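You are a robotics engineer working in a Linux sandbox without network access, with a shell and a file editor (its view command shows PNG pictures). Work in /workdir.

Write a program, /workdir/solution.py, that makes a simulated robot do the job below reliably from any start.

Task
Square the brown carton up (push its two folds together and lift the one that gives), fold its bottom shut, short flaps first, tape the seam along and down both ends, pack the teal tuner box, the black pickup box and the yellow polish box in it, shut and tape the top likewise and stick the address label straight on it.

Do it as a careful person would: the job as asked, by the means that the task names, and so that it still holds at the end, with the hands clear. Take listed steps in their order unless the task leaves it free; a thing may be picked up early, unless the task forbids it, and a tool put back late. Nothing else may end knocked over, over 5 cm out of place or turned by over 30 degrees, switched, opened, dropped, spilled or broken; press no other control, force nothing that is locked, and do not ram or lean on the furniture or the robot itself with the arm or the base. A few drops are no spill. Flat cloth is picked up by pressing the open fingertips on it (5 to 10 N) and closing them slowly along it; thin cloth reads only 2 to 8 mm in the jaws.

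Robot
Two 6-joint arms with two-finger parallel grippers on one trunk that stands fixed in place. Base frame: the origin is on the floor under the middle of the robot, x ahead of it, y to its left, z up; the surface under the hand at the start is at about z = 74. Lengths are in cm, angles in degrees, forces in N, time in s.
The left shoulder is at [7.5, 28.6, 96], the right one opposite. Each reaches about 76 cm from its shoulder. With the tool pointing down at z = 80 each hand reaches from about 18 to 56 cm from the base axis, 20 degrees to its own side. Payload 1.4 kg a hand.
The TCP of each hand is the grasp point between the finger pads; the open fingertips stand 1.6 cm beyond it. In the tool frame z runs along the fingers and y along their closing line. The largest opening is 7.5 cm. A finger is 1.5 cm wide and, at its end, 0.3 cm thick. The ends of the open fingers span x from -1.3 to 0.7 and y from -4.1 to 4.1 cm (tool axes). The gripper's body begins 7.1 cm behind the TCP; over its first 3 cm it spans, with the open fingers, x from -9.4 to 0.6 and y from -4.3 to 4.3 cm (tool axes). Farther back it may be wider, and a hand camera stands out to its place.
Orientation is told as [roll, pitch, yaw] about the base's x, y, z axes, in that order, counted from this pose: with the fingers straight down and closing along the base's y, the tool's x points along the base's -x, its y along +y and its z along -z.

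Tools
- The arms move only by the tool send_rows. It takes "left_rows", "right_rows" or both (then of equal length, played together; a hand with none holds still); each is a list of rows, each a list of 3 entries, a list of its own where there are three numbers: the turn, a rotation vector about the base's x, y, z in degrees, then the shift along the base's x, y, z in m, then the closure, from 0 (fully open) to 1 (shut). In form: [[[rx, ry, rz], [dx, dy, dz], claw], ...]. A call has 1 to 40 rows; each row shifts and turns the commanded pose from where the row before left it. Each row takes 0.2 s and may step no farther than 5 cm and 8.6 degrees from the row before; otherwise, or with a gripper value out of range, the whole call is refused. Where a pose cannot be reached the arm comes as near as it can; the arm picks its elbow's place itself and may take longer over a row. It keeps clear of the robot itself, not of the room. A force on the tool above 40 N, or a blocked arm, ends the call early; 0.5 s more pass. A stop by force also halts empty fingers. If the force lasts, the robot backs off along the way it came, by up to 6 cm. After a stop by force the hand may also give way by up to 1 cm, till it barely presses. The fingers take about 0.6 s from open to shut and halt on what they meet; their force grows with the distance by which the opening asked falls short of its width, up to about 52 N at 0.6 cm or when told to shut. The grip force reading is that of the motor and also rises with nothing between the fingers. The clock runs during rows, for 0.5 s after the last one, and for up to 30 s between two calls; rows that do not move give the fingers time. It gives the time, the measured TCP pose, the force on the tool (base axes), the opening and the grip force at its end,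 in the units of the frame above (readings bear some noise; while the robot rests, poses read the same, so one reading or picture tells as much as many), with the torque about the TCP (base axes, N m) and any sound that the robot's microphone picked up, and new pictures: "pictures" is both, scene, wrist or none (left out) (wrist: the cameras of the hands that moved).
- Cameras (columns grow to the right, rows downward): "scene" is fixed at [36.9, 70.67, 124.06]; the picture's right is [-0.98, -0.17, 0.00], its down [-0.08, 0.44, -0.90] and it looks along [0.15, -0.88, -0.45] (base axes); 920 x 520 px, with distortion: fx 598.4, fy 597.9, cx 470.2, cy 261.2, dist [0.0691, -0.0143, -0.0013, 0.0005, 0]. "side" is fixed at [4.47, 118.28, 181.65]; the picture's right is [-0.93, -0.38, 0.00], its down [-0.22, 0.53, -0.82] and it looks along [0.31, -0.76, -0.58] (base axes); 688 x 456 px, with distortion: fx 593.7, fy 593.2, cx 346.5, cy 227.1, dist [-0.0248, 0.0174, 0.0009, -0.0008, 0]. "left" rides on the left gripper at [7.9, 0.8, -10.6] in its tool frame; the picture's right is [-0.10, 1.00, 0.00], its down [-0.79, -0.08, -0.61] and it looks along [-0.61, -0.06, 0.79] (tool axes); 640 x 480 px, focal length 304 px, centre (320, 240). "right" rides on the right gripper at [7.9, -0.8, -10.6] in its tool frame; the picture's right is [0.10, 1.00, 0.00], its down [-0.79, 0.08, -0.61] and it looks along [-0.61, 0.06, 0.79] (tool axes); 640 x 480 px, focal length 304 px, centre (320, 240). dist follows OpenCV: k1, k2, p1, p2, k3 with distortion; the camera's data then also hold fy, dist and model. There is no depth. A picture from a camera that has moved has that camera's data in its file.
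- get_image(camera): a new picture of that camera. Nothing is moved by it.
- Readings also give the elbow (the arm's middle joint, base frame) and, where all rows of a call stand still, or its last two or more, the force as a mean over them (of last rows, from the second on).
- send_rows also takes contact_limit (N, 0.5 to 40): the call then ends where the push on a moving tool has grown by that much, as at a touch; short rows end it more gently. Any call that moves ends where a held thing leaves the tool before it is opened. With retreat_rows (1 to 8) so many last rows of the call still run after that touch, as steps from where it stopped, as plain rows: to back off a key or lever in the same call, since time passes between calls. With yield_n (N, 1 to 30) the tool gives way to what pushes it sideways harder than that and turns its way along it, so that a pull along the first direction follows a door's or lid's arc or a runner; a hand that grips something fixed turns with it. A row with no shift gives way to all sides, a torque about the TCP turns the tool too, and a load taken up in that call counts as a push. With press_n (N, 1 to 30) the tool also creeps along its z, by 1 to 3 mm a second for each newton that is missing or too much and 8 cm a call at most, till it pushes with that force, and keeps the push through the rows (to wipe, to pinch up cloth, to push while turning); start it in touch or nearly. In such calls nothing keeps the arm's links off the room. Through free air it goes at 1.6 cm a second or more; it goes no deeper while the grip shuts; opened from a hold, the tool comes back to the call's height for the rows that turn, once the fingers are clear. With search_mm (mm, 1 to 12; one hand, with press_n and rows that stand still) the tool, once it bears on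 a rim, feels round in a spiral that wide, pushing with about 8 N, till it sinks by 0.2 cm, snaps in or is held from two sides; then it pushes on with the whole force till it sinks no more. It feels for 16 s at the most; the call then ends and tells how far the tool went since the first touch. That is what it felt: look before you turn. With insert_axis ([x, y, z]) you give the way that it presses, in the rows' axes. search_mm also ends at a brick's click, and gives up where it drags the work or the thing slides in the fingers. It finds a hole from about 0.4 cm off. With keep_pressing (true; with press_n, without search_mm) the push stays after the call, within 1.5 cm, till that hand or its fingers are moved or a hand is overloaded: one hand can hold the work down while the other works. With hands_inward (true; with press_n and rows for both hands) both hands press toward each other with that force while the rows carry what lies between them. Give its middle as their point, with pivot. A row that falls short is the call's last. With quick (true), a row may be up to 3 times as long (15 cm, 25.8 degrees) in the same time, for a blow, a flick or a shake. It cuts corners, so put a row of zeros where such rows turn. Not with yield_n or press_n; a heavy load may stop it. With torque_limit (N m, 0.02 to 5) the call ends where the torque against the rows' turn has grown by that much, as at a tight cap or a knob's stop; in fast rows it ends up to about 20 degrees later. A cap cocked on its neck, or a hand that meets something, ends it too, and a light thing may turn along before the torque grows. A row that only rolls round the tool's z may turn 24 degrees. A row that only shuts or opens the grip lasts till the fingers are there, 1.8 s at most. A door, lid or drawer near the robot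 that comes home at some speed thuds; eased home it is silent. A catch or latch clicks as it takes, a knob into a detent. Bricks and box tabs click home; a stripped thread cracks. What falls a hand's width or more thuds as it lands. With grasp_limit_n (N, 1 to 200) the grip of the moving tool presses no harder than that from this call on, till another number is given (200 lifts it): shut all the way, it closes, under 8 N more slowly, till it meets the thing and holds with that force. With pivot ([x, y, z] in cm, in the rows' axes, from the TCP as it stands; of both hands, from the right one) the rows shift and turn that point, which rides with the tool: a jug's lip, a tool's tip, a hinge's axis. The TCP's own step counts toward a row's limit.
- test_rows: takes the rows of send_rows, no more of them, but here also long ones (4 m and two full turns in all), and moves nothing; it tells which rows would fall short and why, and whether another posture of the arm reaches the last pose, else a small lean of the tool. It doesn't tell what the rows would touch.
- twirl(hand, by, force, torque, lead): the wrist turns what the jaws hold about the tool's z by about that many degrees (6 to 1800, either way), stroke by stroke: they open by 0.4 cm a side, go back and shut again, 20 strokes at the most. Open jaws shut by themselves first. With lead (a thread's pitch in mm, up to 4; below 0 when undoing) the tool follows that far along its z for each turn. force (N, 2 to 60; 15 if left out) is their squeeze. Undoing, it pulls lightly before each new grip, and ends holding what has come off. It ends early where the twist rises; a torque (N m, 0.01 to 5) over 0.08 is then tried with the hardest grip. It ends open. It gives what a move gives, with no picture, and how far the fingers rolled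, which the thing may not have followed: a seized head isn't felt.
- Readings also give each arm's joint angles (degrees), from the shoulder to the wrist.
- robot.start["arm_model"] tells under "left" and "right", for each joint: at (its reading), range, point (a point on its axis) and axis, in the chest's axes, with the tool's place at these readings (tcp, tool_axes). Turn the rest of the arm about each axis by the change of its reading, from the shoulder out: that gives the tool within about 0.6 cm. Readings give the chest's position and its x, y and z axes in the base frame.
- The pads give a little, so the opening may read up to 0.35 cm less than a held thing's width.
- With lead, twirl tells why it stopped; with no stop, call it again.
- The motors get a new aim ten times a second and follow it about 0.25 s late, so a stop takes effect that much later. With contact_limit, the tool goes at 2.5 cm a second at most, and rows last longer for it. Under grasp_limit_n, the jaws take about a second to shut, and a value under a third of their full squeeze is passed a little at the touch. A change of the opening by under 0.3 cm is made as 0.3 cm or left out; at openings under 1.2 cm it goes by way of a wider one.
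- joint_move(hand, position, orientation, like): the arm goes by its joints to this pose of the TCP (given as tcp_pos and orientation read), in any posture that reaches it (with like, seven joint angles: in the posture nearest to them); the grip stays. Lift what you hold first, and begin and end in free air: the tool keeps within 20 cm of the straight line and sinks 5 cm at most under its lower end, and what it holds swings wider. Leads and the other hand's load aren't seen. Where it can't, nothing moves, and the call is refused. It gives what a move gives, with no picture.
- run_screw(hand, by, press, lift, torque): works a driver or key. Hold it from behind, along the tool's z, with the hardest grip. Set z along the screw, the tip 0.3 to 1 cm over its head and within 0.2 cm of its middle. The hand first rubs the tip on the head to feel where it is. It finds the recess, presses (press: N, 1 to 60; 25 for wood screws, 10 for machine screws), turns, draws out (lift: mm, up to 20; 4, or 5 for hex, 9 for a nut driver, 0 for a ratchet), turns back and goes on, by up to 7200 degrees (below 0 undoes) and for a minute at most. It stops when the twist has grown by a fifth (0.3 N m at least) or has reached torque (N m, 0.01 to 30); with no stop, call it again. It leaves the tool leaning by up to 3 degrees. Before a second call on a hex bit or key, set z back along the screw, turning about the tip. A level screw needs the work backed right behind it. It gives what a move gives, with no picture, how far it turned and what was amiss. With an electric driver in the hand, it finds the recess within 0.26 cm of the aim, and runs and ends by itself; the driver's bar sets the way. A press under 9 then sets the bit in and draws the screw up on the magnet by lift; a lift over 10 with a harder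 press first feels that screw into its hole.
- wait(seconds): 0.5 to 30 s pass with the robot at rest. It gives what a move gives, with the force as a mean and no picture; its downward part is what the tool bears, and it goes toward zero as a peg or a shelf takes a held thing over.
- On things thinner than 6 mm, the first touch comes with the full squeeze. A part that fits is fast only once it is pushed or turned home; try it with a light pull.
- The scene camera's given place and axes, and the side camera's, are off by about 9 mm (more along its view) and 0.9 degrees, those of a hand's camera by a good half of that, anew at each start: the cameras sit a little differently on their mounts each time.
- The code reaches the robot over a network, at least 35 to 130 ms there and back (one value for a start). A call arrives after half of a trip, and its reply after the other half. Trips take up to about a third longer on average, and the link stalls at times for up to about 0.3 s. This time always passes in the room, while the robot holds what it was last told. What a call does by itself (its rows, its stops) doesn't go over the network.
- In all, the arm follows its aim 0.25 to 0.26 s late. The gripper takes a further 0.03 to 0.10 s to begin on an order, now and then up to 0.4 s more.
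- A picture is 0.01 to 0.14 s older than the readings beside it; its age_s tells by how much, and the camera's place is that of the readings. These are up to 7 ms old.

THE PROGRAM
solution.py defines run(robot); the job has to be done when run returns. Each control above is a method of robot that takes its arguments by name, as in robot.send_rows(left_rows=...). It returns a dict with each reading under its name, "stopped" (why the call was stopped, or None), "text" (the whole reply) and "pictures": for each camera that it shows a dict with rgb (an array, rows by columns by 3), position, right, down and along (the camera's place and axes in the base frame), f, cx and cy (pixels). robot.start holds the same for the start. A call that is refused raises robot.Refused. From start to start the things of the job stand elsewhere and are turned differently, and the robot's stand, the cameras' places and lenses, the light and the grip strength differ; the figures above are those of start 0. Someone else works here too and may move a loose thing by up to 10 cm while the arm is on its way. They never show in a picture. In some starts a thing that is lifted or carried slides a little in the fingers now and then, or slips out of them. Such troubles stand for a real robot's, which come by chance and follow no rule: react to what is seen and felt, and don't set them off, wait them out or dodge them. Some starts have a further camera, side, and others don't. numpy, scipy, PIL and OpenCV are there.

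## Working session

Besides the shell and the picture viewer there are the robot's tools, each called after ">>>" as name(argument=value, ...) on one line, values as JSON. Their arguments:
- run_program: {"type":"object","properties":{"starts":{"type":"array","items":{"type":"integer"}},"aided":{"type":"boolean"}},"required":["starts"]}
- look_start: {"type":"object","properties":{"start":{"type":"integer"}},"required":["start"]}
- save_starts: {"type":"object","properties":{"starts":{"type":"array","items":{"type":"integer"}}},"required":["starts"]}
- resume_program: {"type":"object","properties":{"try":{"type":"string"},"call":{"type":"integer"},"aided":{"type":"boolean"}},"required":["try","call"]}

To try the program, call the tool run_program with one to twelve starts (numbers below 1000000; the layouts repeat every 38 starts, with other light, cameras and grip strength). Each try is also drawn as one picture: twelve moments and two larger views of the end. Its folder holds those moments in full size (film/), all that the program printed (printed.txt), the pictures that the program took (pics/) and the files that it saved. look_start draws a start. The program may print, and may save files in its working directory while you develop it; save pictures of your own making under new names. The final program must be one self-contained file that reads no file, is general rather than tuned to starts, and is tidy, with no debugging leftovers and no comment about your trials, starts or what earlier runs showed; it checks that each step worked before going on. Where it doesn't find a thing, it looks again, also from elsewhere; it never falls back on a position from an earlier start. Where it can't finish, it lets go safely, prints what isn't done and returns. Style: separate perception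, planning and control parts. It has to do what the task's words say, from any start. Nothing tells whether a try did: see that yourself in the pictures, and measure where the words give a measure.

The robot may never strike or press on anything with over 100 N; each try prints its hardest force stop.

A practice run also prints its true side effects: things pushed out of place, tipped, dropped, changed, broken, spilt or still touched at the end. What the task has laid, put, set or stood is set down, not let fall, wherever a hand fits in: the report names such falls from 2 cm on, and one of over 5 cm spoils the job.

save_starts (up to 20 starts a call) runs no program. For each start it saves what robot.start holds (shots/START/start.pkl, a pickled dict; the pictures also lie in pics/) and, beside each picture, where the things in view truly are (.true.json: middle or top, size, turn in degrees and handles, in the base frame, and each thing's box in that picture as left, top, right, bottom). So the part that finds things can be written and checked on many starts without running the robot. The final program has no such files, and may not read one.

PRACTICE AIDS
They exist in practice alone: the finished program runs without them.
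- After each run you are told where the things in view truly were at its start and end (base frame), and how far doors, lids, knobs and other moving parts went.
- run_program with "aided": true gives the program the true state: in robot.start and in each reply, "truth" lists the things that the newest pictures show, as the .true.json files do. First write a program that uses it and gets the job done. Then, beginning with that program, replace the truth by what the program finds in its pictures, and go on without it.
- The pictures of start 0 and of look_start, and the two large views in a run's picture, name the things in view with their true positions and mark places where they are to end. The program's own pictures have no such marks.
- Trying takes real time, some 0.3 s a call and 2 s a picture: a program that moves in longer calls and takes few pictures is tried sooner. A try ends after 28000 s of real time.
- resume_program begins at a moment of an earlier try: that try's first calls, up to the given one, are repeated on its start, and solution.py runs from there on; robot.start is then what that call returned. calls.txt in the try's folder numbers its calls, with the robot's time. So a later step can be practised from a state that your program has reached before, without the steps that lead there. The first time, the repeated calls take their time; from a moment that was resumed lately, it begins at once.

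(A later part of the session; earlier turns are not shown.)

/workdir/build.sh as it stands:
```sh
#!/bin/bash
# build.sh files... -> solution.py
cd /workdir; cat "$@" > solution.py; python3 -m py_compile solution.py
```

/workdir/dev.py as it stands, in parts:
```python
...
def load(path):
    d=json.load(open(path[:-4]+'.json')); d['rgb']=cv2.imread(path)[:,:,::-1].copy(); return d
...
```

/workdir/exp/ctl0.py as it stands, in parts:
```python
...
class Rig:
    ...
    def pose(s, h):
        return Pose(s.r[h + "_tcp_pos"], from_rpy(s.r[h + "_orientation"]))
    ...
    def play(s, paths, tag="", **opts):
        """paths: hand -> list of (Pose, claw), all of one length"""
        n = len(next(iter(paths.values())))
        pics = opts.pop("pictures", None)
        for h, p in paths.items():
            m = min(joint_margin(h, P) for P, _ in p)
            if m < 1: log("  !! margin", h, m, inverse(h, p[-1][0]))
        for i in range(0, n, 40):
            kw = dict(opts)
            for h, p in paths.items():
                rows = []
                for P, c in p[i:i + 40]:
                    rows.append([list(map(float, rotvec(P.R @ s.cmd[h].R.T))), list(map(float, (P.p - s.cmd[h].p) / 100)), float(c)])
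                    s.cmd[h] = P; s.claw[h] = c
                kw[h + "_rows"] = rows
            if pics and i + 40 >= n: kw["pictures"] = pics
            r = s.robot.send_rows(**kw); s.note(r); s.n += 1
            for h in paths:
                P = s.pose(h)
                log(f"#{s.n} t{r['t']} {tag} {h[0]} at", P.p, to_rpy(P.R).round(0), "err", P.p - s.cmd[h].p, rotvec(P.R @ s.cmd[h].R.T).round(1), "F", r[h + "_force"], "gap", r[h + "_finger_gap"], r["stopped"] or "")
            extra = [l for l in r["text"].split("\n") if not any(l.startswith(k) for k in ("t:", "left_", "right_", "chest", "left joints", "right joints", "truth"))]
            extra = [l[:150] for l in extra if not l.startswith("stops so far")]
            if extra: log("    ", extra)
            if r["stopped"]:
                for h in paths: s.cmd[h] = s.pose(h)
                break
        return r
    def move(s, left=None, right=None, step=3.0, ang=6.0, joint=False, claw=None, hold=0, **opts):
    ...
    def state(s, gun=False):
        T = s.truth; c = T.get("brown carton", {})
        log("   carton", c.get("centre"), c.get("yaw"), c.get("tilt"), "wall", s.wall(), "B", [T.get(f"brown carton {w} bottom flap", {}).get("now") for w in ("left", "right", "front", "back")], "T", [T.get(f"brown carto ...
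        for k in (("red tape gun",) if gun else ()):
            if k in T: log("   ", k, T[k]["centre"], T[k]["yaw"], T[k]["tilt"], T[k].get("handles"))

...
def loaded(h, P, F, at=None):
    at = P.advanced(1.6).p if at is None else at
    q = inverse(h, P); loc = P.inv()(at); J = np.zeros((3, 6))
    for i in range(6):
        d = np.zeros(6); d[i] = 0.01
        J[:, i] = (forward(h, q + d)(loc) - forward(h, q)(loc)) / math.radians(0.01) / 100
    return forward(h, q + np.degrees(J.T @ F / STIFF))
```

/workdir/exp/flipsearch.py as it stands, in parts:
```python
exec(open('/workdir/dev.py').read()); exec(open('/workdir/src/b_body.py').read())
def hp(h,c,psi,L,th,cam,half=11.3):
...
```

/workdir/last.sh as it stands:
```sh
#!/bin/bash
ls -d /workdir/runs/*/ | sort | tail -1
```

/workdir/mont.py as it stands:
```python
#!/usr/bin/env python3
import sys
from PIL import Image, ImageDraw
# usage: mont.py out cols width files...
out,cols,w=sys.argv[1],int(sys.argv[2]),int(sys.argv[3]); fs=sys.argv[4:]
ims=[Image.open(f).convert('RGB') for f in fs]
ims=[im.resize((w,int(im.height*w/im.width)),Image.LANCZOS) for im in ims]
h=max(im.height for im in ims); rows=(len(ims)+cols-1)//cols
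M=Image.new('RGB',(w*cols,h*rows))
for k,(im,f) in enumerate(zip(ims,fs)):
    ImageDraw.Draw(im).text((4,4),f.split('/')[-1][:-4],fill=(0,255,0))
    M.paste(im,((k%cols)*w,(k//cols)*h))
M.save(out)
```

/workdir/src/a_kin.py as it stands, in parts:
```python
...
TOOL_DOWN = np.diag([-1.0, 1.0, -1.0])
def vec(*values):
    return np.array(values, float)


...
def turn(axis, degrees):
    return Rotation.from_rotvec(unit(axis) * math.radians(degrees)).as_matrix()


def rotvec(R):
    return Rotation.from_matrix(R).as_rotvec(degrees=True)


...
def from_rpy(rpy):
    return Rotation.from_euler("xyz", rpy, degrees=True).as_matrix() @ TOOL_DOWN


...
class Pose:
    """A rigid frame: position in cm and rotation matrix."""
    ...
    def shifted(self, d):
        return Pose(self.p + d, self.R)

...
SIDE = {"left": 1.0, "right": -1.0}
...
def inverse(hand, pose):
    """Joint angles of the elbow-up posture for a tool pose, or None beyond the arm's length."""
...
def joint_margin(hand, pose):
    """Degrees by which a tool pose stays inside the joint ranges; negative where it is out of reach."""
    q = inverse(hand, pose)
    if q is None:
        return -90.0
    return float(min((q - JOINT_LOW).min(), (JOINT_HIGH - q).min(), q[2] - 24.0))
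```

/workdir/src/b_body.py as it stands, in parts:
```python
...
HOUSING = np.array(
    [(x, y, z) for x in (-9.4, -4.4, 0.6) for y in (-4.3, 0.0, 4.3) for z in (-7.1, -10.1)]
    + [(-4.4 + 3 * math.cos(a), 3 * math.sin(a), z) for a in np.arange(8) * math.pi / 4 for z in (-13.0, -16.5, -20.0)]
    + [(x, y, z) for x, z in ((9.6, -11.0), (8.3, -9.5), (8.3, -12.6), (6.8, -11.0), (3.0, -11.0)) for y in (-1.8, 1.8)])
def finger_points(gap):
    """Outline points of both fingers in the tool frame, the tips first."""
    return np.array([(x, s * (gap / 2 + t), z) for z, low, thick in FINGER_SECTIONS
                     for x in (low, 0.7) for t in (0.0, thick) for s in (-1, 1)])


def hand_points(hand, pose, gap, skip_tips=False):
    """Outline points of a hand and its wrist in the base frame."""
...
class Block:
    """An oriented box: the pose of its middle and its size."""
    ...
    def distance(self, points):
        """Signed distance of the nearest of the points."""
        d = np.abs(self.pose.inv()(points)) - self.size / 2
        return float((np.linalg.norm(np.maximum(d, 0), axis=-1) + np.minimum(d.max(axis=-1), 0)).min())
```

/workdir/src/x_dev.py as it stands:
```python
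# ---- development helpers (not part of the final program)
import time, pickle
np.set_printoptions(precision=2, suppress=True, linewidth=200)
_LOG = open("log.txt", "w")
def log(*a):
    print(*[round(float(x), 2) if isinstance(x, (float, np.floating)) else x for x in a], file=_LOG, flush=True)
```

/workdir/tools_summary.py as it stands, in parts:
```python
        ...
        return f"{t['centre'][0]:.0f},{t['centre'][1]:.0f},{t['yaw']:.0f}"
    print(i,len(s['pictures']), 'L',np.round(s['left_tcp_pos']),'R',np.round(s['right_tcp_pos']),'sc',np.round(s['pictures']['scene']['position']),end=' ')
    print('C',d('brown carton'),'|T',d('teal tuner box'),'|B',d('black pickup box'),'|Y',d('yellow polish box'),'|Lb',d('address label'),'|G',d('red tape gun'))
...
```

```bash
cd /workdir && cat $(./last.sh)log.txt
```

```text
#1 t72.0  l at [52.18 17.29 88.93] [-38. -25. -33.] err [-0.01  0.04  0.01] [-0.2  0.1 -0.4] F [-0.5, 0.3, 0.1] gap 0.0 
#1 t72.0  r at [ 34.3  -11.53  87.12] [-59. -35. 102.] err [-0.33 -0.07 -0.08] [-0.2  0.9  0.5] F [1.9, 0.0, -2.4] gap 5.59 
#2 t72.9  l at [51.12 15.76 83.61] [-38. -25. -33.] err [ 0.01  0.19 -0.31] [-0.   0.1 -0.4] F [6.3, 0.6, -0.4] gap 0.0 
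#2 t72.9  r at [35.47 -9.85 82.08] [-59. -35. 102.] err [-0.25 -0.06 -0.12] [-0.1  0.6  0.6] F [-0.8, -0.8, 3.0] gap 5.59 
#3 t75.1  l at [49.42 13.27 84.29] [-41. -25. -32.] err [ 1.57  1.78 -1.22] [ 3.9 -5.2 -0.6] F [9.5, 10.4, 1.4] gap 0.0 
#3 t75.1  r at [36.62 -7.76 82.62] [-60. -37. 103.] err [-0.43 -2.29 -1.56] [-4.2  2.7 -4.4] F [-6.3, -10.4, 3.2] gap 5.59 
   carton [45.0, 2.3, 74.2] -118.0 0 wall 88.7 B [0.0, 4.1, 0.9, 0.0] T [1.3, -0.0, None, 0.0]
sep 21.51
#4 t75.8  l at [49.37 13.19 84.27] [-40. -25. -33.] err [ 1.82  2.14 -1.24] [ 4.7 -5.8 -0.3] F [9.8, 13.1, 4.1] gap 0.0 
#4 t75.8  r at [36.95 -7.84 82.33] [-60. -36. 102.] err [-0.39 -2.83 -1.86] [-5.1  3.2 -5.5] F [-9.2, -14.5, 2.9] gap 5.59 
#5 t77.6  l at [48.37 11.98 92.75] [-44. -24. -31.] err [ 0.76  0.95 -1.03] [ 2.7 -3.  -0.7] F [5.3, 2.6, -0.2] gap 0.0 
#5 t77.6  r at [37.05 -5.98 91.92] [-63. -38. 108.] err [-0.17 -0.84 -0.44] [-2.1  0.9 -1.5] F [0.4, -2.3, -2.2] gap 5.59 
   carton [41.4, -0.2, 78.7] -125.0 24 wall 132.1 B [0.0, 1.1, 0.9, 0.0] T [1.3, -0.0, 1.0, 0.0]
#6 t79.8  l at [48.04 11.7  93.  ] [-45. -24. -31.] err [ 0.43  0.67 -0.78] [ 1.9 -2.  -0.7] F [1.8, 2.3, -0.2] gap 0.0 
#6 t79.8  r at [37.7  -5.98 92.62] [-31. -57.  85.] err [-0.31 -0.41 -0.26] [-1.2  0.5 -0.1] F [-3.7, -3.3, -0.3] gap 5.59 
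   carton [41.2, -0.3, 78.8] -125.0 25 wall 132.3 B [-0.0, 1.0, 0.9, 0.0] T [1.3, -0.0, 1.0, 0.0]
#7 t82.0  l at [47.86 11.74 93.09] [-46. -23. -31.] err [ 0.25  0.71 -0.69] [ 1.8 -1.5 -0.6] F [0.6, 2.5, -1.4] gap 0.0 
#7 t82.0  r at [38.82 -6.36 92.8 ] [ 21. -61.  42.] err [0.4  0.01 0.56] [ 0.4 -2.1  0.4] F [-3.9, -2.2, 2.4] gap 5.59 
   carton [40.9, -0.3, 78.9] -124.0 25 wall 131.0 B [-0.0, 1.0, 0.9, 0.0] T [1.2, -0.0, 1.3, 0.0]
#8 t84.1  l at [47.88 11.98 92.9 ] [-45. -23. -31.] err [ 0.27  0.95 -0.88] [ 2.7 -1.5 -0.7] F [1.1, 2.3, -2.6] gap 0.0 
#8 t84.1  r at [39.39 -6.6  93.24] [ 62. -48.  13.] err [1.16 0.46 2.13] [ 3.4 -7.6  2.4] F [-0.3, -2.1, 12.7] gap 5.57 
   carton [40.8, -0.3, 78.9] -124.0 25 wall 135.0 B [-0.0, 1.0, 0.9, 0.0] T [1.2, -0.0, 1.3, 0.0]
#9 t85.9  l at [49.15 12.77 89.58] [-43. -24. -30.] err [ 1.56  1.73 -0.67] [ 3.3 -3.5  1. ] F [5.2, 14.5, 2.7] gap 0.0 
#9 t85.9  r at [39.5  -6.16 91.38] [ 67. -52.  12.] err [1.21 0.89 3.74] [ 7.2 -9.9  5. ] F [-2.5, -7.5, 22.9] gap 5.5 
   carton [40.9, -0.3, 77.7] -124.0 19 wall 135.0 B [-0.0, 1.0, 0.9, 0.0] T [1.2, -0.0, 1.3, 0.0]
#10 t88.3  l at [51.   15.57 88.63] [-38. -25. -33.] err [-0.11  0.    0.01] [-0.1  0.2 -0.1] F [-8.9, 0.9, 0.1] gap 0.0 
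#10 t88.3  r at [36.63 -8.84 89.17] [ 65. -43.  12.] err [1.08 0.83 2.27] [ 5.5 -6.9  3.4] F [4.4, 4.4, 9.0] gap 5.54 
   carton [35.6, -5.5, 74.2] -125.0 0 wall 135.0 B [-0.1, 1.0, 0.9, 0.0] T [0.7, -0.0, 0.9, 0.1]
```

```bash
cd /workdir
cat > exp/e16.py <<'EOF'
def hp(h, c, psi, th, out=0.0, F=0, L=38):
    s = SIDE[h]; T = turn(Z, psi); n = -s * T @ Y
    R = T @ turn(Y, -th) @ turn(X, -s * L) @ TOOL_DOWN
    p = vec(*c) - n * (11.3 + out)
    P = Pose(p - R @ vec(-0.3, 0, 1.6), R)
    return loaded(h, P, n * F, at=p) if F else P
def roll(g, c0, psi, path, F=11, adj=vec(0, 0, 0)):
    def both(items, out=0.0, F=0):
        return {h: [hp(h, c + (adj if h == "left" else 0), psi, th, out, F) for c, th in items] for h in SIDE}
    t0 = 45
    g.move(**both([(c0 + Z * 5, t0)], out=4), joint=True, claw={"right": 1, "left": 1})
    g.move(**both([(c0, t0)], out=2))
    g.move(**both([(c0, t0)], F=F), step=0.7, ang=2, pictures="scene"); g.state()
    n = turn(Z, psi) @ Y
    sep = (g.pose("left")(-0.3, 0, 1.6) - g.pose("right")(-0.3, 0, 1.6)) @ n
    out = sep / 2 - 11.3; log("sep", sep)
    for c, th in path:
        g.move(**both([(c, th)], out=out, F=F), step=1.0, ang=4, pictures="scene"); g.state()
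    g.move(**both([(c, th)], out=2), step=0.7, pictures="both"); g.state()
def run(robot):
    g = Rig(robot)
    f = turn(Z, -33) @ X
    c0 = vec(44.0, 3.15, 82.3) - f * 3
    at = lambda d, z: vec(*(c0 + f * d)[:2], z)
    g.move(right=g.cmd["right"].shifted(vec(-2, -3, 5)))
    g.cmd["right"] = g.pose("right")
    roll(g, c0, -33, [(at(0, 87), 30), (at(1, 91), 5), (at(2, 93), -20), (at(3, 93), -30), (at(3, 90), -30)], adj=vec(0, 0, 0.4))
if 0:
    for th, z in ((45, 82), (5, 91), (-30, 93), (-45, 90)):
        print([joint_margin(h, hp(h, (44, 3, z), -33, th)) for h in SIDE])
EOF
python3 - <<'EOF'
exec(open('/workdir/dev.py').read()); exec(open('/workdir/exp/e16.py').read())
for psi in (0,-20,-33,-45):
  print(psi,[[round(joint_margin(h, hp(h, (44, 3, z), psi, th))) for h in SIDE] for th, z in ((45, 82), (5, 91), (-20,93), (-30, 93), (-45, 90))])
EOF
./build.sh src/a_kin.py src/x_dev.py exp/ctl0.py exp/e16.py
```

```text
0 [[36, 39], [35, 41], [-7, -2], [-90, -90], [-90, -90]]
-20 [[40, 26], [0, 62], [-90, 36], [-90, 26], [-90, 15]]
-33 [[34, 25], [-90, 50], [-90, 51], [-90, 43], [-90, 32]]
-45 [[32, 30], [-90, 41], [-90, 36], [-90, 35], [-90, 31]]
```

```bash
cd /workdir && python3 - <<'EOF'
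s=open('exp/e16.py').read()
s=s.replace("""    R = T @ turn(Y, -th) @ turn(X, -s * L) @ TOOL_DOWN
    p = vec(*c) - n * (11.3 + out)
    P = Pose(p - R @ vec(-0.3, 0, 1.6), R)
""","""    p = vec(*c) - n * (11.3 + out)
    if h == "left": th = 33 + (th - 45) * 0.1
    R = T @ turn(Y, -th) @ turn(X, -s * L) @ TOOL_DOWN
    P = Pose(p - R @ vec(-0.3, 0, 1.6), R)
""")
open('exp/e16.py','w').write(s)
exec(open('/workdir/dev.py').read()); exec(open('/workdir/exp/e16.py').read())
for psi in (0,-20,-33,-45):
  print(psi,[[round(joint_margin(h, hp(h, (44, 3, z), psi, th))) for h in SIDE] for th, z in ((45, 82), (5, 91), (-20,93), (-30, 93), (-45, 90))])
EOF
./build.sh src/a_kin.py src/x_dev.py exp/ctl0.py exp/e16.py
```

```text
0 [[47, 39], [54, 41], [53, -2], [53, -90], [53, -90]]
-20 [[43, 26], [43, 62], [35, 36], [33, 26], [37, 15]]
-33 [[40, 25], [20, 50], [10, 51], [8, 43], [12, 32]]
-45 [[15, 30], [-90, 41], [-90, 36], [-90, 35], [-90, 31]]
```

>>> resume_program(try="runs/024_start35", call=40, aided=true)

```text
start 35: the program ran to its end; ended at 85 s after 10 calls; force stops 0; side effects: none; picture: runs/026_start35/film.png
truly, at the start (base frame, cm): brown carton middle [46.5, 5.5, 74.2], turned -90.0 degrees; teal tuner box middle [42.6, -37.8, 76.0], turned 83.0 degrees; brown carton inside top [42.0, 5.5, 82.3], turned -90.0 degrees; black pickup box middle [34.5, -32.0, 75.7], turned -90.0 degrees; yellow polish box middle [48.4, -27.3, 75.7], turned 3.0 degrees; address label middle [63.5, -33.0, 81.5], turned -90.0 degrees; brown carton front bottom flap middle [37.4, 5.5, 74.2], turned to 0.0 degrees (shut 90.0, open 0.0); brown carton left bottom flap middle [37.8, 8.5, 74.8], turned to 0.0 degrees (shut 90.0, open 0.0); brown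 carton back bottom flap middle [37.4, -10.5, 75.1], turned to 0.0 degrees (shut 90.0, open 0.0); brown carton left wall middle [46.5, 8.5, 74.8], turned to 2.0 degrees (shut 90.0, open 0.0); brown carton back wall middle [46.5, -10.5, 75.1], turned to 178.0 degrees (shut 90.0, open 0.0); brown carton back top flap middle [55.6, -10.5, 75.1], turned to 0.0 degrees (shut 90.0, open 0.0); brown carton left top flap middle [55.2, 8.5, 74.8], turned to 0.0 degrees (shut 90.0, open 0.0); brown carton front top flap middle [55.6, 5.5, 74.2], turned to 0.0 degrees (shut 90.0, open 0.0); red tape gun middle [48.9, 27.2, 76.9], turned 5.0 degrees; label feeder middle [66.1, -33.0, 77.7], turned -90.0 degrees
truly, at the end (base frame, cm): brown carton middle [37.4, 6.1, 74.2], turned -110.0 degrees; teal tuner box middle [42.6, -37.8, 76.0], turned 83.0 degrees; brown carton inside top [33.2, 7.7, 82.3], turned -110.0 degrees; black pickup box middle [34.5, -32.0, 75.7], turned -90.0 degrees; yellow polish box middle [48.5, -28.6, 75.7], turned -1.0 degrees; address label middle [63.5, -33.0, 81.5], turned -90.0 degrees; brown carton left top flap middle [49.3, 13.0, 82.4], turned to 1.2 degrees (shut 90.0, open 0.0); brown carton right wall middle [33.3, -4.9, 82.3], turned to 86.2 degrees (shut 90.0, open 0.0); brown carton right top flap middle [41.5, -7.9, 82.3], turned to -0.0 degrees (shut 90.0, open 0.0); brown carton left wall middle [41.1, 16.1, 82.4], turned to 86.2 degrees (shut 90.0, open 0.0); brown carton back wall middle [37.1, 5.1, 90.5], turned to 93.8 degrees (shut 90.0, open 0.0); brown carton back top flap middle [45.6, 2.0, 90.5], turned to 0.2 degrees (shut 90.0, open 0.0); brown carton right bottom flap middle [25.2, -1.7, 82.3], turned to 1.2 degrees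 (shut 90.0, open 0.0); brown carton back bottom flap middle [28.5, 8.3, 90.5], turned to 0.2 degrees (shut 90.0, open 0.0); red tape gun middle [48.9, 27.4, 76.9], turned 5.0 degrees; brown carton left bottom flap middle [32.9, 19.2, 82.4], turned to 0.0 degrees (shut 90.0, open 0.0)
truly, parts that move: brown carton front bottom flap turns from 90 (shut) to 0 (open) degrees: 0 at the start, 0 to 0.9 on the way, 0.9 at the end; brown carton left bottom flap turns from 90 (shut) to 0 (open) degrees: 0 at the start, 0 to 0 on the way, 0 at the end; brown carton back bottom flap turns from 90 (shut) to 0 (open) degrees: 0 at the start, 0 to 0.2 on the way, 0.2 at the end; brown carton left wall turns from 90 (shut) to 0 (open) degrees: 2 at the start, 2 to 92 on the way, 86.2 at the end; brown carton back wall turns from 90 (shut) to 0 (open) degrees: 178 at the start, 88 to 178 on the way, 93.8 at the end; brown carton back top flap turns from 90 (shut) to 0 (open) degrees: 0 at the start, 0 to 0.2 on the way, 0.2 at the end; brown carton left top flap turns from 90 (shut) to 0 (open) degrees: 0 at the start, 0 to 1.3 on the way, 1.2 at the end; brown carton front top flap turns from 90 (shut) to 0 (open) degrees: 0 at the start, 0 to 0 on the way, 0 at the end
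```

```bash
cd /workdir && cat $(./last.sh)log.txt
```

```text
#1 t68.7  r at [ 33.34 -11.66  91.42] [ 64. -24.   9.] err [-0.1  -0.01 -0.19] [-0.2  0.1 -0.1] F [1.2, 0.4, -2.5] gap 0.0 
#2 t72.1  l at [49.39 19.11 88.32] [-38. -32. -33.] err [-0.18  0.16 -0.27] [ 0.6  0.5 -0.1] F [8.6, 0.4, -0.2] gap 0.0 
#2 t72.1  r at [31.51 -8.45 88.17] [ 37. -45. -32.] err [-0.18 -0.18  0.19] [-0.4  0.3  1. ] F [1.5, 1.9, -0.3] gap 0.0 
#3 t72.8  l at [49.01 18.43 85.95] [-37. -33. -34.] err [0.53 1.15 2.36] [ 0.6 -0.2 -0.3] F [4.0, 1.2, -0.5] gap 0.0 
#3 t72.8  r at [31.82 -7.95 87.06] [ 38. -45. -32.] err [-0.96 -1.35  4.08] [ 0.  -0.1  1. ] F [0.0, -1.0, 3.5] gap 0.0 
     ["right hand out of reach, approached as far as the arm can: row 1 (row 1: the arm would meet the robot's body; short by 1.4 cm and 0.0 degrees)"]
#4 t75.0  l at [46.75 15.56 86.6 ] [-43. -32. -31.] err [1.17 1.74 1.86] [ 2.1 -2.3 -0.4] F [4.1, 5.6, -0.2] gap 0.0 
#4 t75.0  r at [33.31 -4.77 88.22] [ 44. -44. -36.] err [-1.23 -2.29  3.13] [-2.6  0.8 -0.1] F [-3.8, -7.5, 0.2] gap 0.0 
   carton [44.2, 3.3, 74.2] -122.0 0 wall 87.7 B [0.0, 1.2, 0.9, 0.0] T [1.3, -0.0, None, 0.0]
sep 22.23
#5 t76.8  l at [46.84 15.37 91.  ] [-43. -31. -31.] err [1.28 1.73 1.49] [ 2.1 -2.6 -0.2] F [3.2, 4.1, -2.4] gap 0.0 
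#5 t76.8  r at [33.82 -5.18 93.03] [ 42. -30. -34.] err [-1.39 -2.47  2.8 ] [-3.5  1.2 -0.3] F [-1.0, -3.2, -3.2] gap 0.0 
   carton [41.0, 4.2, 77.9] -123.0 16 wall 89.9 B [0.0, 1.2, 0.9, 0.0] T [1.3, -0.0, None, 0.0]
#6 t78.6  l at [47.73 14.73 95.45] [-43. -29. -32.] err [1.25 1.7  1.85] [ 2.1 -2.8 -0.6] F [-4.8, 3.2, -1.1] gap 0.0 
#6 t78.6  r at [35.28 -6.36 97.03] [ 42.  -6. -33.] err [-1.51 -2.19  2.95] [-2.2  1.2 -0.1] F [-5.7, -5.0, -1.3] gap 0.0 
   carton [38.1, 6.1, 82.7] -123.0 37 wall 90.1 B [0.0, 1.2, 0.9, 0.0] T [1.3, -0.0, None, 0.0]
#7 t80.6  l at [48.51 14.07 97.4 ] [-42. -26. -32.] err [1.12 1.66 1.72] [ 2.1 -2.9 -0.4] F [-6.4, 2.7, -2.4] gap 0.0 
#7 t80.6  r at [36.49 -7.53 98.84] [ 41.  19. -32.] err [-1.39 -1.91  3.44] [-1.7  0.8 -0.3] F [-4.9, -3.9, -2.2] gap 0.0 
   carton [38.4, 5.8, 84.7] -123.0 40 wall 90.1 B [0.0, 1.2, 0.9, 0.0] T [1.3, -0.0, None, 0.0]
#8 t81.3  l at [48.51 14.06 97.41] [-42. -27. -32.] err [0.26 2.23 1.71] [ 1.5 -3.8 -0.3] F [-3.9, 3.7, -1.8] gap 0.0 
#8 t81.3  r at [36.85 -7.77 98.78] [ 41.  22. -33.] err [-1.87 -1.32  3.65] [-4.9 -5.4 -0.9] F [-6.1, -2.9, -2.0] gap 0.0 
     ['left hand out of reach, approached as far as the arm can: row 1 (row 1: joint 4 at its end (1 is at the shoulder); short by 0.5 cm and 1.0 degrees)']
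   carton [38.5, 5.7, 84.7] -122.0 40 wall 90.1 B [0.0, 1.2, 0.9, 0.0] T [1.3, -0.0, None, 0.0]
#9 t82.7  l at [48.31 14.01 94.33] [-43. -26. -31.] err [0.08 2.18 1.65] [ 1.5 -3.1 -0.2] F [8.4, 4.7, 0.7] gap 0.0 
#9 t82.7  r at [36.69 -7.75 95.91] [ 41.  23. -32.] err [-2.06 -1.31  3.75] [-4.5 -4.3 -0.6] F [-1.7, -3.8, 3.7] gap 0.0 
   carton [37.9, 5.6, 82.1] -122.0 41 wall 92.0 B [0.0, 1.2, 0.9, 0.0] T [1.2, -0.0, None, 0.0]
#10 t84.7  l at [50.64 16.96 93.78] [-38. -27. -32.] err [-0.46  1.39  2.37] [-0.7 -1.   0.6] F [-9.7, -1.4, -1.6] gap 0.0 
#10 t84.7  r at [35.08 -9.78 95.54] [ 40.  23. -33.] err [-1.45 -0.75  4.3 ] [-2.5 -6.4 -0.5] F [3.1, 0.6, 0.2] gap 0.0 
   carton [37.4, 6.1, 74.2] -110.0 0 wall 86.2 B [0.0, 1.2, 0.9, 0.2] T [1.2, -0.0, None, 0.2]
```

```bash
cd /workdir && cat > exp/e17.py <<'EOF'
def run(robot):
    g = Rig(robot)
    rng = np.random.default_rng(0)
    out = []
    def test(h, P):
        C = g.cmd[h]
        r = robot.test_rows(**{h + "_rows": [[list(map(float, rotvec(P.R @ C.R.T))), list(map(float, (P.p - C.p) / 100)), 1.0]]})
        return r["text"]
    n = 0
    while n < 420:
        h = "right"
        p = vec(rng.uniform(14, 40), rng.uniform(-40, 12), rng.uniform(77, 102))
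        R = turn(Z, rng.uniform(-60, 60)) @ turn(Y, -rng.uniform(-10, 70)) @ turn(X, rng.uniform(-20, 50)) @ TOOL_DOWN
        P = Pose(p, R)
        if joint_margin(h, P) < 4: continue
        n += 1
        t = test(h, P)
        out.append((P.p, P.R, t))
        if n < 6: log(t)
    pickle.dump(out, open("probe.pkl", "wb"))
EOF
./build.sh src/a_kin.py src/x_dev.py exp/ctl0.py exp/e17.py
```

```text
(no output)
```

>>> run_program(starts=[35], aided=true)

```text
start 35: the program ran to its end; ended at 18 s after 420 calls; force stops 0; side effects: none; picture: runs/027_start35/film.png
truly, at the start (base frame, cm): brown carton middle [46.5, 5.5, 74.2], turned -90.0 degrees; teal tuner box middle [42.6, -37.8, 76.0], turned 83.0 degrees; brown carton inside top [42.0, 5.5, 82.3], turned -90.0 degrees; black pickup box middle [34.5, -32.0, 75.7], turned -90.0 degrees; yellow polish box middle [48.4, -27.3, 75.7], turned 3.0 degrees; address label middle [63.5, -33.0, 81.5], turned -90.0 degrees; brown carton front bottom flap middle [37.4, 5.5, 74.2], turned to 0.0 degrees (shut 90.0, open 0.0); brown carton left bottom flap middle [37.8, 8.5, 74.8], turned to 0.0 degrees (shut 90.0, open 0.0); brown carton back bottom flap middle [37.4, -10.5, 75.1], turned to 0.0 degrees (shut 90.0, open 0.0); brown carton left wall middle [46.5, 8.5, 74.8], turned to 2.0 degrees (shut 90.0, open 0.0); brown carton back wall middle [46.5, -10.5, 75.1], turned to 178.0 degrees (shut 90.0, open 0.0); brown carton back top flap middle [55.6, -10.5, 75.1], turned to 0.0 degrees (shut 90.0, open 0.0); brown carton left top flap middle [55.2, 8.5, 74.8], turned to 0.0 degrees (shut 90.0, open 0.0); brown carton front top flap middle [55.6, 5.5, 74.2], turned to 0.0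 degrees (shut 90.0, open 0.0); red tape gun middle [48.9, 27.2, 76.9], turned 5.0 degrees; label feeder middle [66.1, -33.0, 77.7], turned -90.0 degrees
truly, at the end (base frame, cm): brown carton middle [46.5, 5.5, 74.2], turned -90.0 degrees; teal tuner box middle [42.6, -37.8, 76.0], turned 83.0 degrees; brown carton inside top [42.0, 5.5, 82.3], turned -90.0 degrees; black pickup box middle [34.5, -32.0, 75.7], turned -90.0 degrees; yellow polish box middle [48.4, -27.3, 75.7], turned 3.0 degrees; address label middle [63.5, -33.0, 81.5], turned -90.0 degrees; brown carton front bottom flap middle [37.4, 5.5, 74.2], turned to 0.0 degrees (shut 90.0, open 0.0); brown carton left bottom flap middle [37.8, 8.5, 74.8], turned to 0.0 degrees (shut 90.0, open 0.0); brown carton back bottom flap middle [37.4, -10.5, 75.1], turned to 0.0 degrees (shut 90.0, open 0.0); brown carton left wall middle [46.5, 8.5, 74.8], turned to 2.0 degrees (shut 90.0, open 0.0); brown carton back wall middle [46.5, -10.5, 75.1], turned to 178.0 degrees (shut 90.0, open 0.0); brown carton back top flap middle [55.6, -10.5, 75.1], turned to 0.0 degrees (shut 90.0, open 0.0); brown carton left top flap middle [55.2, 8.5, 74.8], turned to 0.0 degrees (shut 90.0, open 0.0); brown carton front top flap middle [55.6, 5.5, 74.2], turned to 0.0 degrees (shut 90.0, open 0.0); red tape gun middle [48.9, 27.2, 76.9], turned 5.0 degrees; label feeder middle [66.1, -33.0, 77.7], turned -90.0 degrees
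truly, parts that move: brown carton front bottom flap turns from 90 (shut) to 0 (open) degrees: 0 at the start, 0 to 0 on the way, 0 at the end; brown carton left bottom flap turns from 90 (shut) to 0 (open) degrees: 0 at the start, 0 to 0 on the way, 0 at the end; brown carton back bottom flap turns from 90 (shut) to 0 (open) degrees: 0 at the start, 0 to 0 on the way, 0 at the end; brown carton left wall turns from 90 (shut) to 0 (open) degrees: 2 at the start, 2 to 2 on the way, 2 at the end; brown carton back wall turns from 90 (shut) to 0 (open) degrees: 178 at the start, 178 to 178 on the way, 178 at the end; brown carton back top flap turns from 90 (shut) to 0 (open) degrees: 0 at the start, 0 to 0 on the way, 0 at the end; brown carton left top flap turns from 90 (shut) to 0 (open) degrees: 0 at the start, 0 to 0 on the way, 0 at the end; brown carton front top flap turns from 90 (shut) to 0 (open) degrees: 0 at the start, 0 to 0 on the way, 0 at the end
```

```bash
cd /workdir && cat $(./last.sh)log.txt; python3 mont.py pics/m.png 2 900 shots/12/pics/000_side.png shots/7/pics/000_side.png shots/22/pics/000_scene.png shots/16/pics/000_side.png
```

```text
every row is in reach
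every row is in reach
every row is in reach
every row is in reach
right hand would fall short: row 1 (row 1: the arm would meet the other arm; short by 18.3 cm and 25.0 degrees; no clear posture reaches the last pose from here; it does with the tool turned by [11.0, -25.0, 12.0] degrees about the base axes)
```

View /workdir/pics/m.png

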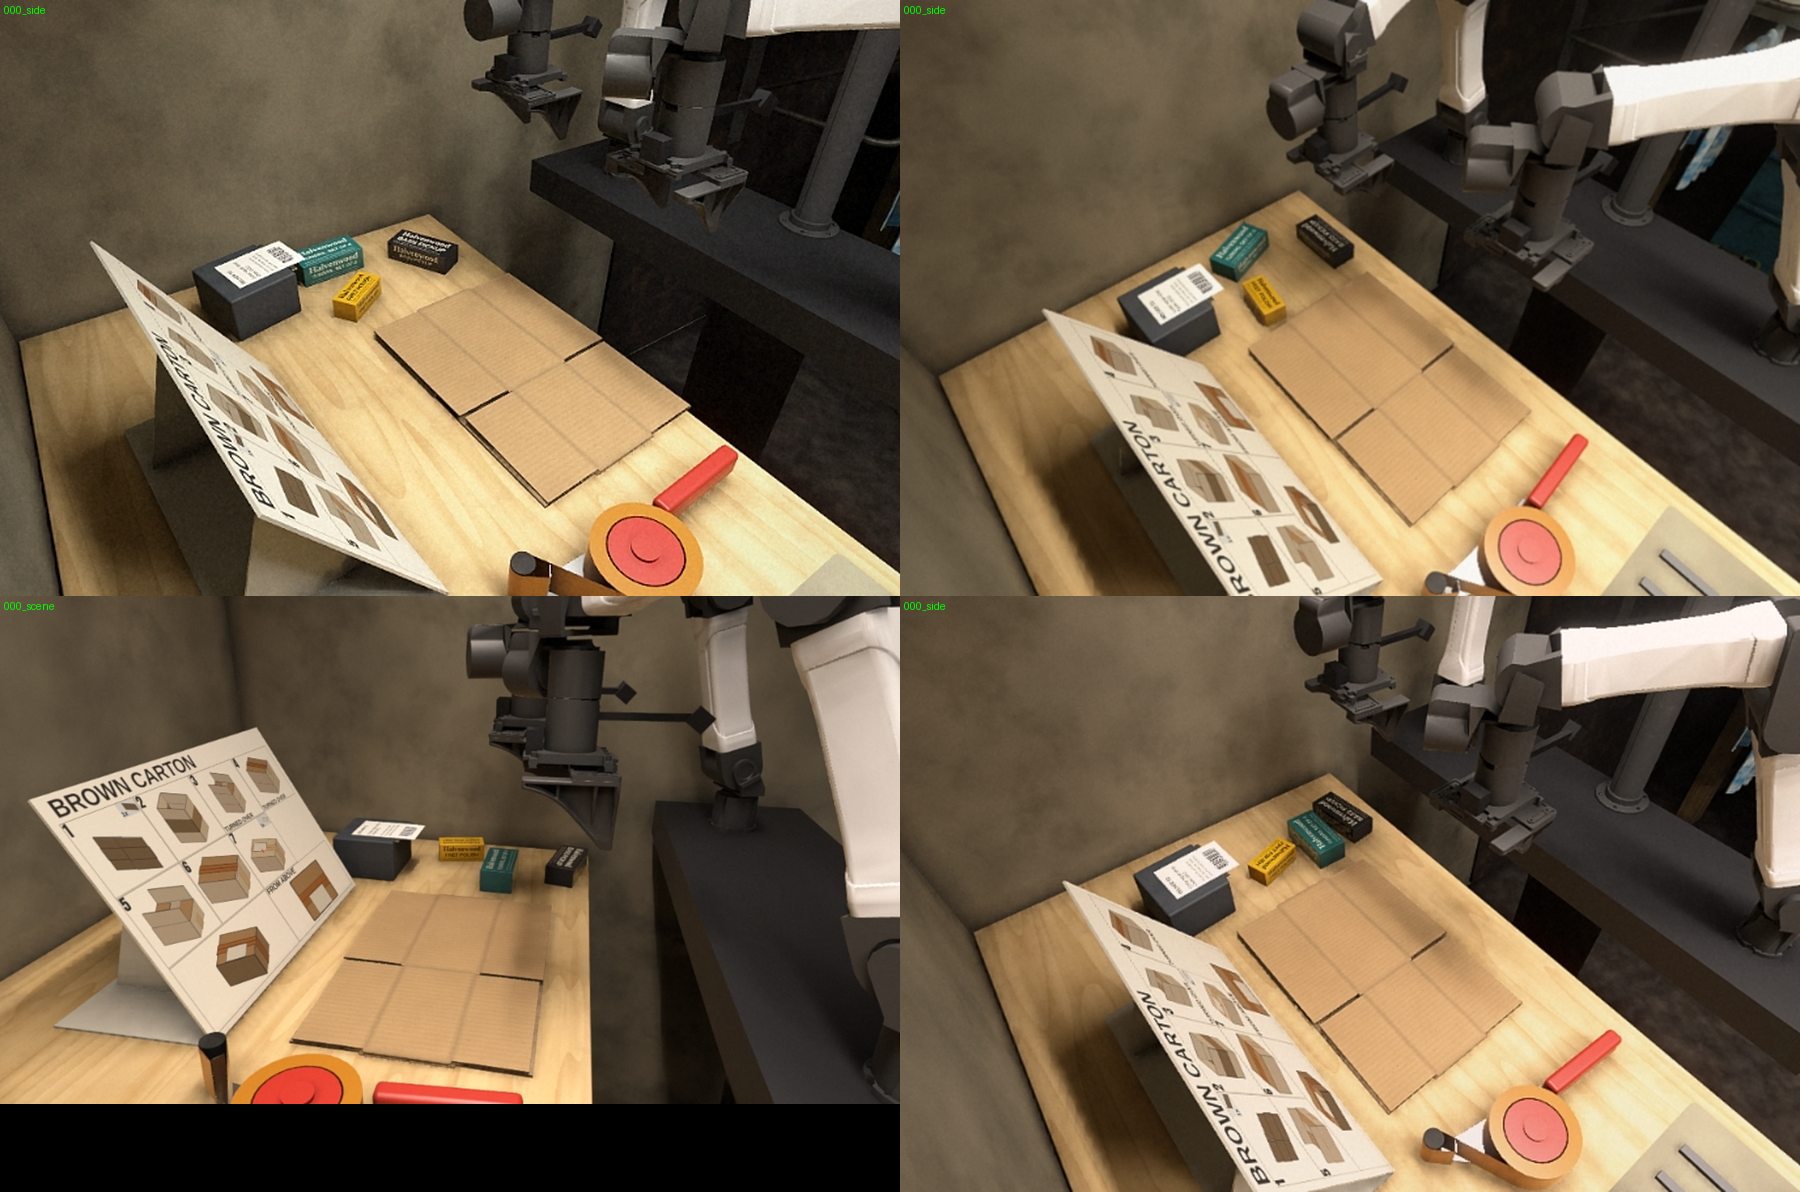

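```bash
cd /workdir && cat > /tmp/fit.py <<'EOF'
exec(open('/workdir/dev.py').read()); exec(open('/workdir/src/b_body.py').read())
import re, collections
D=pickle.load(open('runs/027_start35/probe.pkl','rb'))
print(collections.Counter(re.sub(r'[-0-9.]+','',t)[:110] for _,_,t in D).most_common(12))
ok=[];bad=[]
for p,R,t in D:
    pts=hand_points('right',Pose(p,R),0)
    if 'every row' in t: ok.append(pts)
    elif "robot's body" in t and 'no clear posture' in t: bad.append(pts)
print(len(ok),len(bad))
best=[]
for xf in np.arange(12,22,0.5):
  for zt in np.arange(84,96,0.5):
    for zb in np.arange(74,88,1):
        B=Block(Pose((xf-20,0,(zt+zb)/2)),(40,120,zt-zb))
        a=np.array([B.distance(p) for p in ok]); b=np.array([B.distance(p) for p in bad])
        for m in (0,1,2,3): best.append(((a<m).sum()+(b>m).sum(),xf,zt,zb,m))
best.sort(); print(best[:12])
L=Pose((26.34,7,100.68),TOOL_DOWN)
st=pickle.load(open('shots/35/start.pkl','rb')); L=Pose(st['left_tcp_pos'],from_rpy(st['left_orientation']))
lp=hand_points('left',L,7.5)
from scipy.spatial.distance import cdist
print('other arm', sorted(round(cdist(lp,hand_points('right',Pose(p,R),0)).min(),1) for p,R,t in D if 'other arm' in t and 'no clear' in t)[-12:])
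print('ok', sorted(round(cdist(lp,p).min(),1) for p in ok)[:12])
EOF
time python3 /tmp/fit.py 2>&1 | sed 's/np.float64//g; s/np.int64//g'
```

```text
[('every row is in reach', 255), ('right hand would fall short: row  (row : the arm would meet the other arm; short by  cm and  degrees; no clear', 98), ("right hand would fall short: row  (row : the arm would meet the robot's body; short by  cm and  degrees; no cl", 54), ("right hand would fall short: row  (row : the arm would meet the robot's body; short by  cm and  degrees; anoth", 7), ('right hand would fall short: row  (row : the arm would meet the other arm; short by  cm and  degrees; another ', 6)]
255 54
[((21), (12.5), (92.5), (74), 0), ((21), (12.5), (92.5), (75), 0), ((21), (12.5), (92.5), (76), 0), ((21), (12.5), (92.5), (77), 0), ((21), (12.5), (92.5), (78), 0), ((21), (12.5), (92.5), (79), 0), ((21), (12.5), (92.5), (80), 0), ((21), (12.5), (92.5), (81), 0), ((21), (12.5), (92.5), (82), 0), ((21), (12.5), (92.5), (83), 0), ((21), (12.5), (92.5), (84), 0), ((21), (14.5), (84.5), (74), 2)]
other arm [(1.6), (1.9), (2.0), (2.4), (2.8), (3.0), (3.1), (3.1), (4.4), (5.4), (5.5), (7.6)]
ok [(0.2), (0.4), (0.5), (0.6), (0.6), (0.6), (0.8), (0.8), (0.9), (0.9), (0.9), (0.9)]
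real	0m52.378s
user	0m52.393s
sys	0m0.121s
```

```bash
cd /workdir && cat > /tmp/fit.py <<'EOF'
exec(open('/workdir/dev.py').read()); exec(open('/workdir/src/b_body.py').read())
D=pickle.load(open('runs/027_start35/probe.pkl','rb'))
rows=[]
nf=len(finger_points(0)); cam=np.arange(nf+len(HOUSING)-10,nf+len(HOUSING))
for p,R,t in D:
    P=Pose(p,R); pts=hand_points('right',P,0); c=pts[cam]; b=np.delete(pts,cam,0)
    lab=0 if 'every row' in t else 1 if "robot's body" in t and 'no clear posture' in t else None
    if lab is None: continue
    rows.append((lab,b,c,inverse('right',P)))
for name,sel in (('body',lambda r:r[1]),('all',lambda r:np.vstack(r[1:3]))):
  best=[]
  A=[sel(r) for r in rows]; A=np.array(A); lab=np.array([r[0] for r in rows])
  for xf in np.arange(10,22,0.5):
    for zt in np.arange(84,96,0.5):
      for zb in np.arange(74,88,1):
        inside=((A[...,0]<xf)&(A[...,2]<zt)&(A[...,2]>zb)).any(1)
        best.append((int((inside!=lab).sum()),int((inside&(lab==0)).sum()),xf,zt,zb))
  best.sort(); print(name,best[:4])
  _,_,xf,zt,zb=best[0]
  inside=((A[...,0]<xf)&(A[...,2]<zt)&(A[...,2]>zb)).any(1)
  for r,i in zip(rows,inside):
    if r[0]!=i: print(r[0],r[3].round(0),r[1][r[1][:,0].argmin()],r[2].mean(0))
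EOF
time python3 /tmp/fit.py 2>&1 | sed 's/np.float64//g; s/np.int64//g'
```

```text
body [(16, 9, (17.5), (92.0), (74)), (16, 9, (17.5), (92.0), (75)), (16, 9, (17.5), (92.0), (76)), (16, 9, (17.5), (92.0), (77))]
1 [-19.  10. 146.  26.  60. -32.] [ 16.4  -34.59 112.07] [ 16.14 -36.18  87.07]
0 [-34.  18. 127.  74.  83. -99.] [ 15.21 -39.54  83.85] [ 17.77 -50.75  92.18]
0 [ -66.  -20.  147.   62.   52. -102.] [  4.86 -34.18 115.82] [  7.3  -46.27  91.84]
1 [-30. -31. 145.  78.  37. -75.] [  3.63 -30.37 116.4 ] [ 10.29 -35.12  95.51]
0 [-54. -25. 145.  68.  53. -71.] [  4.68 -32.28 116.31] [  6.81 -40.    94.95]
0 [ 44. -18. 163.   5. 105.  74.] [  5.39 -27.7  112.84] [ 12.62 -10.73  89.4 ]
0 [-38. -23. 157.  27.  54. -77.] [  4.98 -31.52 113.9 ] [ 15.66 -44.84  89.05]
1 [  1. -38. 159.  25.  99.  -6.] [  0.94 -30.04 113.15] [ 13.46 -31.92  92.35]
1 [-46. -38. 152.  59.  46.   0.] [  1.77 -28.75 114.66] [  9.22 -27.65  99.67]
0 [ 81. -30. 162. -16. 105.  12.] [  3.   -29.97 112.96] [  7.97 -11.88  90.87]
0 [ 42. -23. 147.  46.  94.  41.] [  5.65 -27.64 115.85] [  7.9  -18.73  96.52]
1 [-57.  -7. 150.  31.  28. -68.] [  7.72 -37.25 114.11] [ 14.6  -43.28  86.12]
1 [ 32.  14. 128.  49.  67. -15.] [ 18.39 -15.08  82.68] [ 18.66 -22.89  94.54]
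0 [ 54. -43. 166.  18. 129.  52.] [  0.61 -33.24 111.16] [ 11.01 -17.3   88.74]
0 [ 41. -44. 159.  31.  85.  45.] [  0.14 -32.53 112.64] [  6.59 -17.85  95.4 ]
1 [-43. -41. 162.  28.  37. -11.] [  0.46 -27.67 112.05] [ 12.18 -31.27  91.73]
all [(21, 1, (16.0), (86.5), (85)), (21, 3, (16.0), (86.5), (74)), (21, 3, (16.0), (86.5), (75)), (21, 3, (16.0), (86.5), (76))]
1 [ 30.   9. 147.  27.  82.   3.] [ 14.87 -23.12 112.16] [ 13.38 -24.15  89.85]
1 [ 69.  32. 153. -68. 114.  11.] [  9.06 -11.38  93.34] [15.7  -5.14 77.09]
1 [ 35. -40. 157.  74. 146.  90.] [  0.74 -31.58 113.27] [  9.7  -25.18  90.55]
1 [ 67. -32. 156.  41. 145.  67.] [  2.99 -30.03 113.97] [  9.26 -18.15  89.54]
1 [-29. -58. 160.  61.  51. -65.] [ -3.84 -26.14 110.31] [  8.46 -36.7   91.71]
1 [-30. -31. 145.  78.  37. -75.] [  3.63 -30.37 116.4 ] [ 10.29 -35.12  95.51]
1 [ 35. -26. 156.  24.  69.  -4.] [  4.41 -29.   114.16] [ 12.13 -24.19  91.86]
1 [ 37.   2. 162. -20.  63. -18.] [ 10.19 -24.54 111.47] [ 18.18 -21.68  82.69]
0 [-15. -13. 160.   0.  96.  -8.] [  7.96 -31.34 113.13] [ 16.8  -35.14  87.55]
1 [ 45. -33. 146.  53. 100.  25.] [  3.12 -29.88 116.14] [  7.36 -23.09  98.14]
1 [-48. -70. 159.  52.  78. -13.] [ -4.2  -22.11 108.1 ] [  5.87 -32.    93.77]
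1 [  1. -38. 159.  25.  99.  -6.] [  0.94 -30.04 113.15] [ 13.46 -31.92  92.35]
1 [-46. -38. 152.  59.  46.   0.] [  1.77 -28.75 114.66] [  9.22 -27.65  99.67]
1 [ 79. -70. 167.  47. 137.  55.] [  0.99 -40.15 106.54] [  5.21 -22.15  89.54]
1 [ 32.  14. 128.  49.  67. -15.] [ 18.39 -15.08  82.68] [ 18.66 -22.89  94.54]
1 [ 96.  13. 112.  54. 147.  85.] [ -1.56   0.73 104.53] [ 1.34  0.54 92.44]
1 [-34. -44. 149.  57.  92.  -2.] [ -0.03 -27.93 114.81] [  7.33 -31.6   98.57]
1 [ -4. -38. 157.  37.  81.  26.] [  0.95 -29.84 113.44] [ 11.85 -24.43  94.76]
1 [ 37. -31. 151.  46.  99.  -1.] [  3.35 -29.74 115.  ] [ 10.16 -28.25  96.05]
1 [-43. -41. 162.  28.  37. -11.] [  0.46 -27.67 112.05] [ 12.18 -31.27  91.73]
1 [-31. -33. 157.  38.  73.  26.] [  2.68 -29.81 113.89] [ 13.67 -27.08  95.48]
real	0m3.342s
user	0m3.407s
sys	0m0.072s
```

```bash
cd /workdir
python3 - <<'EOF'
s=open('exp/ctl0.py').read()
s=s.replace("""            if r["stopped"]:
""","""            if r["stopped"] or "out of reach" in r["text"]:
""")
open('exp/ctl0.py','w').write(s)
s=open('exp/e16.py').read()
s=s.replace("t0 = 45","t0 = 30").replace("[(at(0, 87), 30), (at(1, 91), 5), (at(2, 93), -20), (at(3, 93), -30), (at(3, 90), -30)]","[(at(0, 87), 15), (at(1, 91), -10), (at(1.5, 93), -35), (at(2, 93), -45), (at(2, 90), -45)]")
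s=s.replace('if h == "left": th = 33 + (th - 45) * 0.1','if h == "left": th = 36 + (th - 45) * 0.05')
open('exp/e16.py','w').write(s)
exec(open('/workdir/dev.py').read()); exec(open('/workdir/src/b_body.py').read()); exec(open('/workdir/exp/e16.py').read())
pts=hand_points('right',Pose((31.8,-7.95,87),from_rpy([38,-45,-32])),0); print(pts[pts[:,0]<20])
for th,z,o in ((30,87,4),(30,82,2)):
  pts=hand_points('right',hp('right',(41.5,4.8,z),-33,th,o),0); print(pts[pts[:,0]<20])
EOF
./build.sh src/a_kin.py src/x_dev.py exp/ctl0.py exp/e16.py
```

```text
[[ 19.46 -12.22  97.18]
 [ 16.66 -13.01  99.13]
 [ 17.29 -11.43 100.68]
 [ 18.61 -11.44 102.56]
 [ 19.84 -13.02 103.68]
 [ 19.63 -16.84 101.83]
 [ 18.32 -16.83  99.95]
 [ 19.88 -14.45  96.88]
 [ 17.09 -15.25  98.83]
 [ 17.17  -8.47  85.56]
 [ 17.34  -5.23  87.12]
 [ 19.15  -8.61  85.64]
 [ 19.32  -5.38  87.21]
 [ 16.67  -9.32  87.37]
 [ 16.85  -6.08  88.94]
 [ 18.85  -9.52  87.54]
 [ 19.02  -6.28  89.1 ]
 [ 17.23 -13.67 103.98]
 [ 17.23 -17.67 107.98]
 [ 13.23 -17.67 103.98]
 [ 17.23 -21.67 103.98]
 [ 17.23 -17.67  99.98]
 [ 14.38 -24.09 113.12]
 [ 11.38 -21.09 113.12]
 [ 11.38 -24.09 116.12]
 [  8.38 -24.09 113.12]
 [ 11.38 -27.09 113.12]
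 [ 11.38 -24.09 110.12]]
[[ 19.59 -15.07 102.29]
 [ 19.86 -17.24 101.6 ]
 [ 17.28  -8.66  89.69]
 [ 17.9   -5.67  91.61]
 [ 19.22  -8.82  89.32]
 [ 19.84  -5.83  91.23]
 [ 17.16  -9.75  91.43]
 [ 17.77  -6.77  93.35]
 [ 19.31  -9.98  91.09]
 [ 19.93  -6.99  93.01]
 [ 19.85 -14.82 106.64]
 [ 19.85 -18.82 110.64]
 [ 15.85 -18.82 106.64]
 [ 19.85 -22.82 106.64]
 [ 19.85 -18.82 102.64]
 [ 15.09 -25.08 114.36]
 [ 12.09 -22.08 114.36]
 [ 12.09 -25.08 117.36]
 [  9.09 -25.08 114.36]
 [ 12.09 -28.08 114.36]
 [ 12.09 -25.08 111.36]]
[[ 18.37  -6.98  84.69]
 [ 18.99  -4.    86.61]
 [ 18.25  -8.07  86.43]
 [ 18.86  -5.09  88.35]
 [ 17.04 -17.23 101.66]
 [ 18.47 -21.96 111.94]
 [ 15.47 -18.96 111.94]
 [ 15.47 -21.96 114.94]
 [ 12.47 -21.96 111.94]
 [ 15.47 -24.96 111.94]
 [ 15.47 -21.96 108.94]]
```

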